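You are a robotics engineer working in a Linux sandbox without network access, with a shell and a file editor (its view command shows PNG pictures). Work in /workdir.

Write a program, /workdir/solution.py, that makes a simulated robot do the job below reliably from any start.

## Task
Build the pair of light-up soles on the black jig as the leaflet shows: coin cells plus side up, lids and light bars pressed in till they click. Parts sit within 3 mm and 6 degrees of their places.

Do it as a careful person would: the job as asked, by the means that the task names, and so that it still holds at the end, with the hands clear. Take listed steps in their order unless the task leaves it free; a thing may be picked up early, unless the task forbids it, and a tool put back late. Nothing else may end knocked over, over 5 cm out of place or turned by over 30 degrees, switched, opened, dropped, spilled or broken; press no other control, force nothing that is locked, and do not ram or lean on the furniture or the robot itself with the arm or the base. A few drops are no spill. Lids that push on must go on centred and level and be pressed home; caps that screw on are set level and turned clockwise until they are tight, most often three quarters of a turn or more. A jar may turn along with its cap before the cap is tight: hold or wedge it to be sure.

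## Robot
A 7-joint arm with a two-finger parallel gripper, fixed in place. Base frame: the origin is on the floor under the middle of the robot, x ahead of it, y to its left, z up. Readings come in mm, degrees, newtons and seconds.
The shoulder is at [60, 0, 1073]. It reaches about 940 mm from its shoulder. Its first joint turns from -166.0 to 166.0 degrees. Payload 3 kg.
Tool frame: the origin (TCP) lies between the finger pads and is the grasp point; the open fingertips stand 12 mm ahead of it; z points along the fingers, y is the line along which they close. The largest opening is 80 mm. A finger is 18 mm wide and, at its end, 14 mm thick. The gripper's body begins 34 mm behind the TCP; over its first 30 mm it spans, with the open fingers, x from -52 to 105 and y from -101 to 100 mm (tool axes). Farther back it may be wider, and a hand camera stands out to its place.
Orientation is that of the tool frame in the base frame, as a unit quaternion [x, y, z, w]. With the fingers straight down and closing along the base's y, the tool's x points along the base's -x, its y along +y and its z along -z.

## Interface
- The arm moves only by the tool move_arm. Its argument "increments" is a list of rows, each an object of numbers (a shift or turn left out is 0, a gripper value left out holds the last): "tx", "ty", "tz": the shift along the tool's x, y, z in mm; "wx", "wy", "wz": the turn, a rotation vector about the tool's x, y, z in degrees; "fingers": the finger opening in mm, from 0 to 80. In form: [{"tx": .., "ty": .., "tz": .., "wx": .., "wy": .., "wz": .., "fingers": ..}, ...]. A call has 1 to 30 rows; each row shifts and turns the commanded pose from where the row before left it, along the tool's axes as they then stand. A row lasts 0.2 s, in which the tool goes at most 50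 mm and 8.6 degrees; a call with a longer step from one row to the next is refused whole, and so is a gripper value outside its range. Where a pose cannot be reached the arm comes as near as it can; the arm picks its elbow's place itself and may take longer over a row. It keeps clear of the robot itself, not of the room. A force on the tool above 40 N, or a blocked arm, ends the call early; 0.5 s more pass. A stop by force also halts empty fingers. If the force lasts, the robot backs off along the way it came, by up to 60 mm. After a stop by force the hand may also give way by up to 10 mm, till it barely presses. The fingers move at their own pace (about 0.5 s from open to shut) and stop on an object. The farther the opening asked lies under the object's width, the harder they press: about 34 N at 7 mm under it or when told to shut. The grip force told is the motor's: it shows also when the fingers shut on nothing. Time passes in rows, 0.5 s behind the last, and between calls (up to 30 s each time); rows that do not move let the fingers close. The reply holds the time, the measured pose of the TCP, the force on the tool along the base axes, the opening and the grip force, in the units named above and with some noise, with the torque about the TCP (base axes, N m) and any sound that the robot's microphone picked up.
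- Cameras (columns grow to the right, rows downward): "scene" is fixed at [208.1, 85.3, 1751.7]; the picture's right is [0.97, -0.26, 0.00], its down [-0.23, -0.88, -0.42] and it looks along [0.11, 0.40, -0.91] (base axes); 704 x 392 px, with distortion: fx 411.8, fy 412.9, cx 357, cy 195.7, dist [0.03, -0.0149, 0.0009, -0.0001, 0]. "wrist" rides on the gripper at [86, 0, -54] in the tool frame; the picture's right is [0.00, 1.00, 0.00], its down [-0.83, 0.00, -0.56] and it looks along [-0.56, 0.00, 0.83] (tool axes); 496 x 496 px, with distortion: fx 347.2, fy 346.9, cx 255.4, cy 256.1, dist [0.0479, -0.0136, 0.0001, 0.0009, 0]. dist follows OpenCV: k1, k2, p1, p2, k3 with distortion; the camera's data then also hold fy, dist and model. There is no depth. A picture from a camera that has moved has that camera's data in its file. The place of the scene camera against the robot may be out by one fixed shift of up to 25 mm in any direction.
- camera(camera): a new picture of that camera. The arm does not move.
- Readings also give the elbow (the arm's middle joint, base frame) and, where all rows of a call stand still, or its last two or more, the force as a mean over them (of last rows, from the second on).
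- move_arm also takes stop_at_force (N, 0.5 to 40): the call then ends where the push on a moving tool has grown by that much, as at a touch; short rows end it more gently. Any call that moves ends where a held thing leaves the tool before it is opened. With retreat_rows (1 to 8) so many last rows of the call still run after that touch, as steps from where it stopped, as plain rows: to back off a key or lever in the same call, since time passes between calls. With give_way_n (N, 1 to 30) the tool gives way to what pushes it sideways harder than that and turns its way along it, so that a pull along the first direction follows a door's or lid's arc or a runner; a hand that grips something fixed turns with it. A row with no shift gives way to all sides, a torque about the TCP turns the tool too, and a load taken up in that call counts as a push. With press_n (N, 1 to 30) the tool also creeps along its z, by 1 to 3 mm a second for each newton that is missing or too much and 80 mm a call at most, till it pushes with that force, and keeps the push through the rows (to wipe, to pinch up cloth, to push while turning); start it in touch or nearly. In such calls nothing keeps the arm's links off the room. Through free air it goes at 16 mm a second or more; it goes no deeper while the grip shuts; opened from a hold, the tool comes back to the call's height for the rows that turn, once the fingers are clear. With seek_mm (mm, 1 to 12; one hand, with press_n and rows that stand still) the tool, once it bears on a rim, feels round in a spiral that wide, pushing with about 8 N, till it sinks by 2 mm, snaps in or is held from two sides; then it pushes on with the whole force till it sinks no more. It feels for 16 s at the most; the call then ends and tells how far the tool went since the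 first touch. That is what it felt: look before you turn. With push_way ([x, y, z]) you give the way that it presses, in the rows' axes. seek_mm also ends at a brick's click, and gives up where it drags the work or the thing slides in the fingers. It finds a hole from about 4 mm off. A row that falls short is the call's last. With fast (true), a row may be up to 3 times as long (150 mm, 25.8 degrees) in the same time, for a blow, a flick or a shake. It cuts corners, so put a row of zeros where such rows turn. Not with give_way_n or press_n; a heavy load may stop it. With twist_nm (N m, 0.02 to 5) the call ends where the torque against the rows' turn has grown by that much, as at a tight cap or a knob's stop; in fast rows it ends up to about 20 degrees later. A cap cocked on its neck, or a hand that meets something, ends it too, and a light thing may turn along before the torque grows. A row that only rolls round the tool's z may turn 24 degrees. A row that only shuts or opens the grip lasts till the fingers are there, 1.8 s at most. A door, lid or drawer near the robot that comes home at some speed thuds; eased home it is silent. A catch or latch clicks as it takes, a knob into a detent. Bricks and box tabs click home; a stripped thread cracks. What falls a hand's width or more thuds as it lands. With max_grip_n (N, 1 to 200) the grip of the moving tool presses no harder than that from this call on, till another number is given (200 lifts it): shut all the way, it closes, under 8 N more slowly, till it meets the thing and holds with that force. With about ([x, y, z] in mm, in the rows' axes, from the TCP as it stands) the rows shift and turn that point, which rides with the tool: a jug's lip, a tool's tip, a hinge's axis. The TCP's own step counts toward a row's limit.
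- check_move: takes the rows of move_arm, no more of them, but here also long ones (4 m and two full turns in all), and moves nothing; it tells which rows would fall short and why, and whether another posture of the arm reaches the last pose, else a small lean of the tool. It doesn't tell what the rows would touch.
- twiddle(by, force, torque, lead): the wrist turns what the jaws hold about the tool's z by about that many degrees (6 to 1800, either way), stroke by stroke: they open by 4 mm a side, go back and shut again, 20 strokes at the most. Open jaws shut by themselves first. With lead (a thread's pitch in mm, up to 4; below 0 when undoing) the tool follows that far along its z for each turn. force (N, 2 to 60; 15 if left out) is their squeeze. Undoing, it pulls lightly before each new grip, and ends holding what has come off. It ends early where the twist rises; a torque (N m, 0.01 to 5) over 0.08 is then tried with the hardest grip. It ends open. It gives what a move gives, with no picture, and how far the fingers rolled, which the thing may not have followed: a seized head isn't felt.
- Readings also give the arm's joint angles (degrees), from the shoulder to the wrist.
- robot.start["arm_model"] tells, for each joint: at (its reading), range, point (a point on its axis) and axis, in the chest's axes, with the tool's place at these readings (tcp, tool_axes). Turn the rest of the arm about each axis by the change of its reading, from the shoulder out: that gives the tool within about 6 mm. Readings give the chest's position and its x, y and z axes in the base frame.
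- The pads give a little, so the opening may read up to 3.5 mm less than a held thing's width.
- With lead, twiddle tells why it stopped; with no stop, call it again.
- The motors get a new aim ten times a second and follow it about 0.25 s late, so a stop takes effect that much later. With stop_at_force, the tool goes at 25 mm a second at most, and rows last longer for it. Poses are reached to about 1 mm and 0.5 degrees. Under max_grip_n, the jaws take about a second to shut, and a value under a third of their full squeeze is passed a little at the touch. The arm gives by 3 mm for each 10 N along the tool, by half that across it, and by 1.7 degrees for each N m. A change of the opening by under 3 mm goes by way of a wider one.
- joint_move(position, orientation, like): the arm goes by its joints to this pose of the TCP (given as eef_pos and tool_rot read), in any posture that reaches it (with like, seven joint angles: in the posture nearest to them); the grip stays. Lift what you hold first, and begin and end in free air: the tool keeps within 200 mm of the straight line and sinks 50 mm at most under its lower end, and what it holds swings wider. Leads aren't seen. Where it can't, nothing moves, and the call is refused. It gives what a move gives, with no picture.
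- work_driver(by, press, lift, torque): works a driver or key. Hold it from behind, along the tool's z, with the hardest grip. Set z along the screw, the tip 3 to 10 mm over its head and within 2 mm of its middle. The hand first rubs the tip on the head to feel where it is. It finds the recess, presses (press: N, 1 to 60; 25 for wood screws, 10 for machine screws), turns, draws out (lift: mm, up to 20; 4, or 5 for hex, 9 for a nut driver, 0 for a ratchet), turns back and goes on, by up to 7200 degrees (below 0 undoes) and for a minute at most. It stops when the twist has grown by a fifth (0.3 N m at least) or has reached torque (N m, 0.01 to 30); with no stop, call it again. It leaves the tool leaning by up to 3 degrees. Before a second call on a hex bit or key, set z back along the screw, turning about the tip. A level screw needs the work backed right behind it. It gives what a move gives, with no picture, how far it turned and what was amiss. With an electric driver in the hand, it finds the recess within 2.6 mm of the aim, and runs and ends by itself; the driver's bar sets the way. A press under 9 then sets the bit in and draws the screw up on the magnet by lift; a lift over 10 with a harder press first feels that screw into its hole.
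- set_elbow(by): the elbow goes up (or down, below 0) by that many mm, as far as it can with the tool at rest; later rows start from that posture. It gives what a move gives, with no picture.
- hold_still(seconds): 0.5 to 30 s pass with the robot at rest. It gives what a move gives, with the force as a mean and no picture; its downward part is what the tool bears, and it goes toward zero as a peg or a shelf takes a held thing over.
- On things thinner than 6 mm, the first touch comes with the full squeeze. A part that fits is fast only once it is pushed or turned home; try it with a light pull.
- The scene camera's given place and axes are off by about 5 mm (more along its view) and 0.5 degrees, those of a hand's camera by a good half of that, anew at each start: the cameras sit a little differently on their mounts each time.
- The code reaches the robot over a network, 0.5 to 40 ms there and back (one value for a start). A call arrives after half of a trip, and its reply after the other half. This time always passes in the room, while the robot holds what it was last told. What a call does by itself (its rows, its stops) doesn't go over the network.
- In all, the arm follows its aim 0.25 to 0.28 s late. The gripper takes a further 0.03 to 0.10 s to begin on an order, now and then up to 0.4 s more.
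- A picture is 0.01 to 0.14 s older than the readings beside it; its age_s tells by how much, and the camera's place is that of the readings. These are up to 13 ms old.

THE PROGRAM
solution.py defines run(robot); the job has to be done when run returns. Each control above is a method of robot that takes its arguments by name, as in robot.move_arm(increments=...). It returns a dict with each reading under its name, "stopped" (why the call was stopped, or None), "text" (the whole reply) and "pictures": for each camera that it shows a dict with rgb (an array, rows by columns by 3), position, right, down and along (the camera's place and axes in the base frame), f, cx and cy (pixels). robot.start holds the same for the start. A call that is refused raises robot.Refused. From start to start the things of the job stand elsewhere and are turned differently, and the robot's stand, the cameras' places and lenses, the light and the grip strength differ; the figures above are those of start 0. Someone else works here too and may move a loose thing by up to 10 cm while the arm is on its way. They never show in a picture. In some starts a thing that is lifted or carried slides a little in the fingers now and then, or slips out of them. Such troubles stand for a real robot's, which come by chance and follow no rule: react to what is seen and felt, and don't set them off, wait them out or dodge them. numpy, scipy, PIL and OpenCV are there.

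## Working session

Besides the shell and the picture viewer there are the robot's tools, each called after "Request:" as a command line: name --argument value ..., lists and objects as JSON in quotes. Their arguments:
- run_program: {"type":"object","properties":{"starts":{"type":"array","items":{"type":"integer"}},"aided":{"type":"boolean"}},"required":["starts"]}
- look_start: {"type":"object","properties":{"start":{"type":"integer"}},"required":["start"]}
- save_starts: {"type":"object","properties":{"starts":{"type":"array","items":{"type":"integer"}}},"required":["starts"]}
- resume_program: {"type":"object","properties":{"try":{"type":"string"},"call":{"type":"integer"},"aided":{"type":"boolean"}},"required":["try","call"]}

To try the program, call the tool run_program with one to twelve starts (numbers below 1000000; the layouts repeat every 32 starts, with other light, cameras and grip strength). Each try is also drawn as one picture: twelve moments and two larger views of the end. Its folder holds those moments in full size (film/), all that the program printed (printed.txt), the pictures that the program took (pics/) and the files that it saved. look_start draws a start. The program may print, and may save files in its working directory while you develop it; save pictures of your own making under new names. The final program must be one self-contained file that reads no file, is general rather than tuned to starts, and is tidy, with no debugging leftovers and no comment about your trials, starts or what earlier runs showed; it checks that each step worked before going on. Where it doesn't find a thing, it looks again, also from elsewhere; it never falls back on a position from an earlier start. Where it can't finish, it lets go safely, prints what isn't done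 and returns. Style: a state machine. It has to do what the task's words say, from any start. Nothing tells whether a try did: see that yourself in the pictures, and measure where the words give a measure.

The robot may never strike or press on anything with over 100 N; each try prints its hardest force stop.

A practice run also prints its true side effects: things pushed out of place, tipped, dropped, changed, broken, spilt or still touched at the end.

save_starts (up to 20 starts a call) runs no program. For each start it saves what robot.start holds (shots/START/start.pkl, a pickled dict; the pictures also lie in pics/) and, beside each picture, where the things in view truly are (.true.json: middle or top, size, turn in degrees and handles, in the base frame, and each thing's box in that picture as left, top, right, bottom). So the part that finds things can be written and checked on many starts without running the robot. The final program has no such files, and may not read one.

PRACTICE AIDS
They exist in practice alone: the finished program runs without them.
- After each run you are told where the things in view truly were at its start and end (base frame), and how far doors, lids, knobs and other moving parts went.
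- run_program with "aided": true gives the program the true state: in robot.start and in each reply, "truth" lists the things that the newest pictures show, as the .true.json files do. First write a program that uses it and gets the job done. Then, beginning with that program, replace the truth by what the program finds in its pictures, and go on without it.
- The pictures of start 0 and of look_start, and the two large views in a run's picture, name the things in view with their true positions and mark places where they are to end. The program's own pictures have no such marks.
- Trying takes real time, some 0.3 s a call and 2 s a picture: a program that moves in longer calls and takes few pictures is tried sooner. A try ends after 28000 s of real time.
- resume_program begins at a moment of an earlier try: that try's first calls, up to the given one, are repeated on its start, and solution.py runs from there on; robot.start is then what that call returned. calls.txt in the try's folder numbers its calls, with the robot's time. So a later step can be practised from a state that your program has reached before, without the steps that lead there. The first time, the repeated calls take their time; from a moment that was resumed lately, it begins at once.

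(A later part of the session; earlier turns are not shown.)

```bash
cd /workdir && cat src/h_job.py
```

```text
# ---------------------------------------------------------------- the job

ROUGH_JIG_HEIGHT = 750.0
HOVER, CARRY_HEIGHT = 58.0, 50.0
# Where to try, one after the other, a part that meets the rim of its place.
HOPS = ((0, 0), (0, 0.5), (0, -0.4), (-0.7, 0), (0.7, 0), (0, 1.2), (0, -1.2), (-0.7, 0.7), (0.7, 0.7),
        (0, 2.2), (0, -2.2), (1.7, 0), (-1.7, 0))
# Ways of looking, as (turn, slant, distance).
CALIBRATION_VIEWS = ((0, 10, 250), (-85, 34, 220), (-40, 50, 190), (0, 40, 170), (45, 50, 190), (90, 34, 220),
                     (125, 12, 250))
SEARCH_VIEWS = (((-45, 26, 280), (0, 6, 290), (50, 26, 280)), ((-75, 18, 260), (25, 2, 270), (85, 18, 260)))
MOST_STATES = 120


class GiveUp(Exception):
    """The job cannot go on."""


class Setback(Exception):
    """The step in hand went wrong and has to be taken up anew."""


def level_axes(pose):
    return level((0, 0, 0), yaw_of(pose))[:3, :3]


class Job:
    """The state machine. A state is a method that returns the next one.

    part: the part being worked on; held: its pose in the tool's frame while it is in the fingers.
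    clues: places where it may be if it is lost; shunned: grasps of it that have failed.
    touches: how much higher than the pictures told the fingers have felt the parts built in so far.
    """

    def __init__(self, robot):
        self.robot, self.arm = robot, Arm(robot)
        self.plan = leaflet()
        self.steps = list(self.plan)
        self.room = self.table_tint = None
        self.views = []
        self.part = self.grasp = self.held = self.turn = None
        self.clues, self.shunned = [], []
        self.touches = []
        self.inspections = [30, -45, 60, 0]

    def run(self):
        state = self.locate_jig
        try:
            while state:
                if self.steps:
                    self.step.effort += 1
                    if self.step.effort > MOST_STATES:
                        raise GiveUp(f"the {self.step.name} would not go in")
                try:
                    state = state()
                except Setback as trouble:
                    print(f"{self.step.name}: {trouble}")
                    note("!!", trouble)
                    state = self.recover
        except (GiveUp, self.robot.Refused) as reason:
            self.withdraw()
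            print(f"Stopped: {reason}. Not done: {', '.join(step.name for step in self.steps) or 'the last check'}.")

    # ---- the step in hand

    @property
    def step(self):
        return self.steps[0]

    @property
    def base(self):
        return self.step.on.part if self.step.on else self.room.jig

    @property
    def seat(self):
        return self.base.pose @ self.step.offset

    @property
    def seated_tool(self):
        """The tool's pose with the held part on its seat."""
        return self.seat @ self.turn @ inverse(self.held)

    # ---- moving and looking

    def route(self, goal, fingers):
        arm = self.arm
        if self.room is None or self.room.bench is None:
            return arm.arc(arm.aim, goal)
        if self.held is None:
            return self.room.route(goal, max(arm.opening, fingers or 0))
        return self.room.route(goal, arm.opening, apply(self.held, self.part.kind.hull[::3]), 25)

    def travel(self, goal, fingers=None):
        arm = self.arm
        if self.held is None:
            arm.raise_elbow()
        for last in (False, True):
            path = [arm.aim] + self.route(goal, fingers)
            stopped = arm.follow(path[1:], fingers)
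            self.check_hold(path)
            if not stopped:
                return
            if last or stopped != FELL_SHORT:
                raise (Setback if self.room and self.room.parts and self.steps else GiveUp)(stopped)
            arm.unwind()

    def rise(self, height):
        """Brings the fingertips, or the foot of what they hold, up to a height over the table."""
        arm = self.arm
        low = arm.aim[2, 3] - FINGERTIP if self.held is None else self.part.kind.lowest(arm.aim @ self.held)
        if low < self.room.table + height - 1:
            arm.ease(shifted(arm.aim, (self.room.table + height - low) * UP), step=10)

    def check_hold(self, path=()):
        """Raises a setback if the part has left the fingers, which shows a few rows late on a path."""
        if self.held is not None and abs(self.arm.opening + 1 - self.grasp.width) > min(3.5, 0.6 * self.grasp.width):
            tool = self.arm.tool
            if path:
                tool = path[max(0, np.argmin([np.linalg.norm(pose - tool) for pose in path]) - 2)]
            self.clues.insert(0, apply(tool @ self.held, self.part.kind.middle))
            if self.arm.opening < 1.5:
                self.held = None
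            raise Setback("it slipped from the fingers" if self.held is None else "it turned in the fingers")

    def release(self):
        self.part.pose, self.held = self.arm.tool @ self.held, None
        self.clues.insert(0, self.part.middle)
        self.arm.let_go()

    def look(self):
        view = self.arm.look()
        if self.table_tint is not None:
            view.sort_colours(self.table_tint)
        return view

    def look_at(self, target, *ways):
        """Pictures of a place, one for each (turn, slant, distance) that can be had."""
        views = []
        for way in ways:
            pose = self.room.vantage(target, *way)
            if pose is not None:
                self.travel(pose, fingers=80)
                views.append(self.look())
        return views

    def shades(self, kind, middle):
        """The boxes of the parts that may hide one of this kind at this point."""
        return [(part.pose, part.kind.low, part.kind.high - UP * (part.kind is CASE)) for part in self.room.parts
                if 1 < np.linalg.norm(part.middle - middle) < part.kind.radius + kind.radius + 30]

    def track(self, part, views):
        """Brings a resting part's pose up to date; returns whether the pictures show it there."""
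        kind = part.kind
        shape = kind.seated if part.base else kind.shape
        shades = self.shades(kind, part.middle) if shape is kind.shape else []
        if self.held is not None:
            shades.append((views[0].tool @ self.held, self.part.kind.low - 1, self.part.kind.high + 1))
        slack = (1.5, 1.5, 0.02, 0.02, 0.02, 3 if shape is kind.shape and kind.period else 0.01)
        guesses = [part.pose] + search(shape, [part.pose], lattice(3, 0, 0.75), views, shades)
        pose, support = max((fit(shape, guess, views, slack, (3, 2, 1.5), shades=shades) for guess in guesses),
                            key=lambda result: result[1])
        if support < 0.7 and shape is kind.shape and not kind.is_sole:
            pose, support = max((pose, support), fit(shape.silhouette(), pose, views, slack, (2, 1.5), shades=shades),
                                key=lambda result: result[1])
        note("track", kind, pose, support, (inverse(part.pose) @ pose)[:2, 3], yaw_of(inverse(part.pose) @ pose))
        seen = support > (0.55 if kind.period else 0.45)
        if seen:
            self.room.relocate(part, pose)
        return seen

    def track_sole(self, view):
        """Follows the sole being worked on, which has some play between the jig's pins."""
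        for part in self.base.stack:
            if part.kind.is_sole and unit(view.eye - self.seat[:3, 3])[2] > 0.5:
                self.track(part, [view])

    def check_plus_sign(self, view):
        """Raises a setback if a cell that is taken to lie plus side up shows no plus sign."""
        part = self.part
        if part.kind is CELL and tilt_of(part.pose) < 20 and not shows_print(part.pose, [view]):
            raise Setback("its plus sign does not show")

    def has_slid(self, view):
        """Brings the held part's pose up to date; returns whether it has moved much in the fingers."""
        kind, before = self.part.kind, self.held
        self.held = inverse(view.tool) @ follow_in_hand(kind, view.tool @ before, view)
        change = inverse(before) @ self.held
        slid = np.linalg.norm(apply(change, kind.middle) - kind.middle) > 2 or np.linalg.norm(turn_of(change)) > 4
        note("!! slid" if slid else "in hand", kind, view.tool @ self.held, apply(self.held, kind.middle) - apply(before, kind.middle), turn_of(self.held @ inverse(before)))
        return slid

    # ---- states: getting to know the table

    def locate_jig(self):
        arm = self.arm
        home = at_height(arm.aim, max(arm.aim[2, 3], ROUGH_JIG_HEIGHT + 340))
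        arm.move(home, fingers=80)
        for swing in (0, -55, -110, 40):
            self.travel(level(arm.shoulder, swing) @ level(-arm.shoulder) @ home)
            views = [arm.overview(), arm.look()] if swing else map(View, self.robot.start["pictures"].values())
            jig, score = max((find_jig(view, ROUGH_JIG_HEIGHT) for view in views), key=lambda result: result[1])
            if score > 0.3:
                self.room = Room(arm, jig)
                self.views = self.look_at(jig[:3, 3], (0, 25, 420))
                jig, score = find_jig(self.views[0], ROUGH_JIG_HEIGHT) if self.views else (None, 0)
            if score > 0.3:
                self.room, view = Room(arm, jig), self.views[0]
                ring = np.vstack([rectangle(JIG_SIDE + more, JIG_SIDE + more, step=4)[0] for more in (30, 50, 70)])
                ring = apply(self.room.jig.pose, lifted(ring, 0))
                self.table_tint = np.median(view.colours(view.project(ring[view.sees(ring)]), view.tint), 0)
                view.sort_colours(self.table_tint)
                return self.survey
        raise GiveUp("the jig is nowhere to be seen")

    def sweep(self, turn=0, slant=10):
        """Pictures of the table round the jig."""
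        return [view for x, y in ((290, -130), (290, 130), (0, 130), (0, -150), (-290, -130), (-290, 130))
                for view in self.look_at(apply(self.room.jig.pose, (x, y, 0)), (turn, slant, 390))]

    def survey(self):
        self.views += self.sweep()
        self.room.chart(self.views)
        for x, y in ((-470, 110), (-470, -150), (470, -150), (470, 110)):
            place = apply(self.room.jig.pose, (x, y, 0))
            if self.room.bench.edge_distance(place) > 0:
                self.views += self.look_at(place, (0, 5, 390))
        return self.calibrate_camera

    def calibrate_camera(self):
        arm, jig = self.arm, shifted(self.room.jig.pose, JIG_THICK * UP)
        for more in (0, 25):
            views = self.look_at(jig[:3, 3], *np.add(CALIBRATION_VIEWS, (0, 0, more)))
            arm.learn_mount()
            found, arm.mount_error, misfit = calibrate(self.views[:1] + views, shifted(jig, arm.reading_shift))
            note("calibrated", misfit, found[:3, 3] - arm.reading_shift)
            if misfit < 0.25:
                self.views = [arm.correct(view) for view in self.views + views]
                self.room = Room(arm, shifted(found, -arm.reading_shift))
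                return self.take_stock
        raise GiveUp("the hand camera's pictures of the jig do not agree")

    def take_stock(self):
        """Lists the parts on the table; while some are missing, looks it over from another side."""
        room = self.room
        for other_side in ((55, 26), (-55, 26), None):
            views = [view for view in self.views if view.eye[2] > room.table + 240]
            room.parts = [Part(kind, pose) for kind, count in KIT.items()
                          for pose in identify(kind, views, room.jig.pose, 520)[:count]]
            complete = len(room.parts) == sum(KIT.values())
            room.parts += [Part(CELL, shifted(part.pose, POST_TOP * UP)) for part in room.parts if part.kind is BOARD]
            room.chart(self.views)
            note("stock" if complete or not other_side else "!! short", len(room.parts))
            if complete or not other_side:
                return self.choose
            self.views += self.sweep(*other_side)

    # ---- states: one step of the leaflet

    def choose(self):
        loose = [part for part in self.room.parts if part.kind is self.step.kind and not part.built_in]
        loose.sort(key=lambda part: gap(part.pose, self.seat))
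        for part in [self.part] if self.part in loose else loose:
            self.part, self.clues = part, [part.middle]
            self.grasp = choose_grasp(self.room, part, self.seat, self.base, self.shunned, 5.0 * self.step.misses)
            if self.grasp:
                note("==", self.step.name, self.part.pose[:3, 3], "pitch", 180 - tilt_of(part.pose @ self.grasp.tool), "twist", self.arm.twist(self.part.pose @ self.grasp.tool), "width", self.grasp.width)
                return self.approach
        if not loose:
            return self.seek
        self.step.misses += 1
        raise (Setback if self.step.misses < 3 else GiveUp)(f"the fingers cannot get at the {self.step.kind.name}")

    def approach(self):
        part, planned = self.part, self.part.pose
        self.shunned.append(planned @ self.grasp.tool)
        self.travel(self.arm.drawn_in(shifted(planned @ self.grasp.tool, HOVER * UP)), fingers=self.grasp.opening)
        self.shunned.pop()
        view = self.look()
        if not self.track(part, [view]):
            raise Setback("it is not where it was")
        self.check_plus_sign(view)
        moved = gap(planned, part.pose) > 4 or abs(yaw_of(part.pose @ inverse(planned))) > 6
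        return self.choose if moved else self.pick

    def pick(self):
        arm, part = self.arm, self.part
        tool = part.pose @ self.grasp.tool
        self.shunned.append(tool)
        arm.ease(shifted(tool, 26 * UP), step=8)
        if arm.home_in(shifted(tool, 5 * UP), 0.8, step=4, stop_at_force=4.0):
            raise Setback("the hand met something on its way down")
        arm.ease(tool, step=2.5, stop_at_force=4.0)
        if arm.tool[2, 3] - tool[2, 3] > 0.1 * part.kind.size[2]:
            arm.ease(shifted(tool, -0.2 * UP), stop_at_force=4.0)
        note("at", (inverse(tool) @ arm.tool)[:3, 3])
        if arm.grip(0) or abs(arm.opening + 1 - self.grasp.width) > min(2.5, 0.5 * self.grasp.width):
            arm.grip(self.grasp.opening)
            raise Setback("the fingers did not get it")

        # The fingers centre and square the part, and may squeeze it up a little.
        view, planned = self.look(), self.grasp.held
        self.held = shifted(planned, (inverse(view.tool) @ tool)[:3, 3] * (1, 0, 1))
        pose, axes = view.tool @ self.held, level_axes(view.tool)
        lean = 2.5 if tilt_of(part.pose) > 1 or not part.kind.period else 0.1
        slack = (1, 0.7, 0.3, lean, lean, 1.5) if part.kind.is_sole else (0.25, 0.03, 0.7, lean, lean, 0.3)
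        raised = search(part.kind.shape, [pose], np.outer(np.arange(-1, 3.1, 0.25), UP), [view])[0]
        fits = [fit(part.kind.shape, guess, [view], slack, (3, 2, 1.5), axes) for guess in (pose, raised)]
        pose, support = fits[int(fits[1][1] > fits[0][1] + 0.12)]
< truncated lines 309-316 >
...@ part.pose)
            self.turn = level((0, 0, 0), yaw - wrap(yaw, part.kind.period or 1))
            self.shunned.pop()
            return self.insert
        self.rise(max(CARRY_HEIGHT, part.kind.lowest(part.pose) - self.room.table + 15))
        self.check_hold()
        self.shunned.pop()
        return self.carry

    def carry(self):
        ways = seatings(self.room, self.part.kind, self.held, self.grasp.width, self.seat, self.base)
        if not ways:
            return self.set_down
        self.turn = inverse(self.seat) @ ways[0][1]
        self.travel(at_height(ways[0][1], self.room.table + CARRY_HEIGHT) @ inverse(self.held))
        view = self.look()
        if self.has_slid(view):
            return self.carry
        self.track_sole(view)
        return self.insert

    def insert(self):
        """Lowers the part into its place; where it meets a rim, lifts it and tries a little aside."""
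        arm, part, step = self.arm, self.part, self.step
        arm.heard = ""
        arm.ease(shifted(self.seated_tool, (step.depth + 4) * UP))
        for aside in HOPS:
            self.check_hold()
            view = self.look()
            if self.has_slid(view):
                self.rise(CARRY_HEIGHT)
                return self.carry
            self.track_sole(view)
            tool = shifted(self.seated_tool, level_axes(self.seat) @ (*aside, 0))
            # The fingertips stop short of a deep pocket's rim, and the part drops the rest of the way.
            foot = protrusion(self.held, min(self.grasp.width + 2 * FINGER_THICK, self.base.kind.size[0]))
            short = max(step.rim - foot + np.clip(foot / 2, 0.3, 0.7), -2.0 * step.clicks)
            blocked = False
            for height in sorted({step.depth + 1, max(step.rim + 1, 3)}, reverse=True):
                above = shifted(tool, max(height, short) * UP)
                blocked = blocked or arm.home_in(above, 0.35, step=1.5, stop_at_force=3.5)
            blocked = blocked or arm.ease(shifted(tool, short * UP), step=1, give=2.0, stop_at_force=5.0)
            self.check_hold()
            left = arm.tool[2, 3] - tool[2, 3] - max(short, 0)
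            note("down", (inverse(self.seat) @ arm.tool @ self.held)[:3, 3], "left", left, bool(blocked), np.array(arm.reading["contact_force"]), arm.heard)
            if arm.heard or left < 1.2:
                self.release()
                arm.ease(shifted(arm.aim, 25 * UP), step=10)
                self.room.parts.append(part)
                return self.check
            note("!! hop")
            arm.ease(shifted(arm.aim, 2.5 * UP))
        self.rise(CARRY_HEIGHT)
        return self.set_down

    def near_seat(self, pose):
        """Whether a part lies upright at its seat, if not yet all the way in."""
        miss, period = inverse(self.seat) @ pose, self.step.kind.period
        return (np.hypot(*miss[:2, 3]) < 3 and miss[2, 3] < self.step.depth + 1 and tilt_of(miss) < 11
                and (not period or abs(wrap(yaw_of(miss), period)) < 6))

    def pressing_pose(self):
        """The tool's pose with the shut fingers on the seated part."""
        kind = self.step.kind
        top = (0, kind.grip_y, max(kind.size[2], self.step.depth) + FINGERTIP)
        return min((self.seat @ hand_pose(top, heading) for heading in (90, 270)),
                   key=lambda pose: abs(self.arm.twist(pose) - EASY_TWIST))

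    def hover(self):
        """Brings the shut fingers over the seat and returns a picture from there."""
        self.travel(shifted(self.pressing_pose(), 45 * UP), fingers=0)
        view = self.look()
        self.track_sole(view)
        return view

    def check(self):
        part, step = self.part, self.step
        part.pose, part.base = self.seat, self.base
        view = self.hover()
        if not self.track(part, [view]) or (part.kind is CELL and not looks_right(CELL, part.pose, [view])):
            raise Setback("it does not lie in its place")
        self.check_plus_sign(view)
        step.placings += 1
        if part.kind.is_sole and gap(part.pose, self.seat) > (1.4 if step.placings < 3 else 2.4):
            return self.choose
        if gap(part.pose, self.seat) > 2.5:
            raise Setback("it lies beside its place")
        return self.press

    def press(self):
        arm, part, step, tool = self.arm, self.part, self.step, self.pressing_pose()
        arm.ease(shifted(tool, 10 * UP), step=10)
        arm.ease(shifted(tool, -3 * UP), step=1.5, stop_at_force=3.0)
        usual, margin = (np.median(self.touches), 0.8) if self.touches else (0.0, 1.5)
        for force in (12.0, 25.0) if step.clicks else (4.0, 10.0):
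            arm.follow([arm.aim] * 4, rest=0, press_n=force)
            proud = arm.tool[2, 3] - tool[2, 3] - usual
            note("pressed", force, proud, arm.heard)
            if proud > 4 or (proud < margin and (arm.heard or force > 20 or not step.clicks)):
                break
        arm.ease(shifted(tool, 25 * UP), step=10)
        if not -2 < proud < margin:
            step.jammed = True
            raise Setback("it does not go home")
        if step.clicks and not arm.heard:
            print(f"{step.name}: it is pressed down to its depth, but no click was heard")
        self.touches.append(usual + proud)
        if part.kind is not CASE and not part.kind.is_sole:
            part.pose = self.seat
        part.base, part.built_in, step.part = self.base, True, part
        self.steps.pop(0)
        self.part, self.clues, self.shunned = None, [], []
        return self.choose if self.steps else self.inspect

    def inspect(self):
        """A last look at all that shows of the work; what is out of place is done again."""
        room, turn = self.room, self.inspections.pop()
        views = self.look_at(room.jig.middle + SOLE_TOP * UP, (turn + 40, 20, 250), (turn, 8, 260))
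        for step in self.plan:
            part = step.part
            seat = (step.on.part if step.on else room.jig).pose @ step.offset
            if step.kind in (CASE, CELL):
                continue
            seen = self.track(part, views)
            note("final", step.name, (inverse(seat) @ part.pose)[:2, 3])
            if seen and gap(part.pose, seat) < 2.4:
                continue
            self.steps, self.part, self.clues = [step], part, [part.middle]
            if not self.inspections or (step.kind.is_sole and not seen):
                raise GiveUp(f"the last look does not show the {step.name} in its place")
            return self.centre_sole if step.kind.is_sole else self.recover
        print("Both soles are built.")
        return None

    def centre_sole(self):
        """Slides a built sole, which the work on it has shifted, back onto its outline."""
        arm, sole = self.arm, self.part
        grasp = choose_grasp(self.room, sole, self.seat, self.base)
        if grasp:
            tool = sole.pose @ grasp.tool
            note("!! centre sole")
            self.travel(shifted(tool, 45 * UP), fingers=grasp.opening)
            if not arm.home_in(tool, 0.5, step=4, stop_at_force=4.0):
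                arm.grip(0)
                arm.home_in(at_height(self.seat @ grasp.tool, arm.aim[2, 3]), 0.4, step=1, stop_at_force=8.0)
                self.room.relocate(sole, self.seat)
                arm.let_go()
            self.rise(CARRY_HEIGHT)
        self.steps = []
        return self.inspect

    # ---- states: when something has gone amiss

    def set_down(self):
        """Lays the held part on a free spot of the table, to be taken anew."""
        arm, room, kind = self.arm, self.room, self.part.kind
        self.check_hold()
        tool = free_spot(room, kind, self.held, arm.opening)
        if tool is None:
            raise GiveUp(f"there is no room to lay the {kind.name} down")
        note("!! set down", tool[:3, 3], 180 - tilt_of(tool))
        self.travel(shifted(tool, 40 * UP))
        self.lay_down()
        self.clues = self.clues[:1]
        return self.choose if self.examine(self.part.middle, self.part.pose) else self.seek

    def lay_down(self):
        """Lowers what is held till it touches, and lets go."""
        arm = self.arm
        arm.ease(at_height(arm.aim, self.room.table), step=2, stop_at_force=3.0)
        self.release()
        self.rise(CARRY_HEIGHT)

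    def recover(self):
        room, part = self.room, self.part
        self.rise(CARRY_HEIGHT)
        if self.held is not None:
            self.grasp.width = self.arm.opening + 1
            return self.set_down
        if part in room.parts:
            gone = (part, room.board_under(part) if part.kind is CELL else None)
            room.parts = [other for other in room.parts if other not in gone]
        return self.seek

    def seek(self):
        """Looks for a part that is not among the known ones: at the clues first, then all over the table."""
        room, step = self.room, self.step
        clues = self.clues or [room.jig.middle]
        others = [place for place in apply(room.jig.pose, grid(range(-440, 441, 220), (-190, 0, 190), (0,)))
                  if room.bench.edge_distance(place + 60 * unit(room.jig.middle - place)) > 0]
        searched = []
        for place in clues + sorted(others, key=lambda place: np.linalg.norm(place - clues[0])):
            place = np.array([*place[:2], room.table])
            if all(np.linalg.norm(place - other) > 70 for other in searched):
                searched.append(place)
                views = self.look_for_part(place, *SEARCH_VIEWS[step.sought_in_vain])
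                if views and any(self.examine(middle) for middle in self.sightings(views, place, 170)):
                    jammed, step.jammed, step.sought_in_vain = step.jammed, False, False
                    if jammed or not self.near_seat(self.part.pose):
                        return self.choose
                    self.hover()
                    return self.press
        if step.sought_in_vain:
            raise GiveUp(f"no {step.kind.name} is to be found")
        step.sought_in_vain = True
        return self.seek

    def look_for_part(self, target, *ways):
        """Pictures in which known parts of the missing one's colour are blanked out.

        After a vain search they are not, for it may lie on one of them.
        """
        views, kind = self.look_at(target, *ways), self.step.kind
        for view in views:
            for part in self.room.parts:
                if kind.colour and part.kind.colour == kind.colour and not self.step.sought_in_vain:
                    view.paint(view.masks[kind.colour], apply(part.pose, part.kind.hull), 0)
        return views

    def sightings(self, views, place, half):
        """The middles at which pictures of a place may show the missing part, the likeliest first."""
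        room, kind = self.room, self.step.kind
        table = level((*place[:2], room.table))
        if kind is CELL:
            room.parts += [Part(BOARD, pose) for pose in identify(BOARD, views, table, half)
                           if room.board_under(Part(CELL, pose)) is None]
        rated = []
        for z in (0, 10, 21, 32) if kind.colour else ():
            for score, pose in spots(kind, views, shifted(table, z * UP), half):
                # A spot that nothing bears is most likely something farther off, and a black one may be the jig.
                middle = apply(pose, kind.middle)
                afloat = pose[2, 3] > room.ground(apply(pose, kind.hull)).max() + 11
                on_jig = abs(room.ground(middle) - room.table - JIG_THICK) < 0.1
                doubtful = afloat or room.bench.edge_distance(middle) < 15 or (kind is CASE and on_jig)
                rated.append((score - 0.4 * doubtful + 0.2 * bare_share(kind, pose, views), middle))
        if kind in (CELL, CASE):
            # Their colours do not set them off from the jig.
            places = apply(table, lattice(half, 0, 1.5 if kind is CELL else 2.5))
            places[:, 2] = room.ground(places)
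            places = places[(room.jig.distance(places) < 30) | (kind is CELL)]
            for middle in comb(kind, views, places) if len(places) else ():
                pose, support = locate(kind, views, middle)
                if support > 0.55:
                    rated.append((support - 0.2, apply(pose, kind.middle)))
        tried = []
        for _, middle in sorted(rated, key=lambda pair: -pair[0]):
            is_new = all(np.linalg.norm(middle - other) > 25 for other in tried)
            if len(tried) < 4 and is_new and room.has_place_for(kind, middle):
                tried.append(middle)
                note("sighting", _, apply(inverse(room.jig.pose), middle))
                yield middle

    def examine(self, middle, expected=None):
        """Takes a close look at a place; if the missing part is there, it becomes the one being worked on."""
        room, kind = self.room, self.step.kind
        distance = 150 + 1.2 * kind.radius
        views = self.look_for_part(middle, (55, 35, distance), (0, 10, distance + 20), (-55, 35, distance))
        shades = self.shades(kind, middle)
        middle = next(self.sightings(views, middle, kind.radius + 30), middle) if views else middle
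        pose, support = fit(kind.seated, self.seat, views, (1, 1, 0.5, 0.5, 0.5, 1), (3, 2, 1.5),
                            shades=shades if kind.seated is kind.shape else ())
        if gap(self.seat, frame(middle)) > 6 or support < 0.85 or not looks_right(kind, pose, views):
            pose, support = locate(kind, views, middle, shades, expected)
        if support < 0.8:
            pose, support = locate(kind, views, middle, shades, expected, leaning=True)
        note("examined", support, *([apply(inverse(room.jig.pose) @ pose, kind.middle), tilt_of(pose)] if support else []))
        if support < 0.6:
            return False
        middle = apply(pose, kind.middle)
        if room.jig.distance(middle) < -2 or any(part.kind is kind and part.built_in and part.distance(middle) < 2.5
                                                 for part in room.parts):
            return False
        self.part = Part(kind, settle(kind, pose, support, views, room.ground(middle), shades))
        note("found", apply(inverse(room.jig.pose), self.part.middle), tilt_of(self.part.pose))
        room.parts = [part for part in room.parts if part.kind is not kind or part.built_in
                      or np.linalg.norm(part.middle - self.part.middle) > 6] + [self.part]
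        if self.step.misses:
            room.bench.refine(views, [room.jig] + room.parts)
        if room.bench.distance(self.part.middle) < 2:
            room.bench.clear(self.part)
        return True

    def withdraw(self):
        """Ends the work early: lays down what is held and lifts the hand clear."""
        if self.held is not None:
            self.lay_down()
        if self.room:
            self.rise(2 * CARRY_HEIGHT)


def run(robot):
    Job(robot).run()
```

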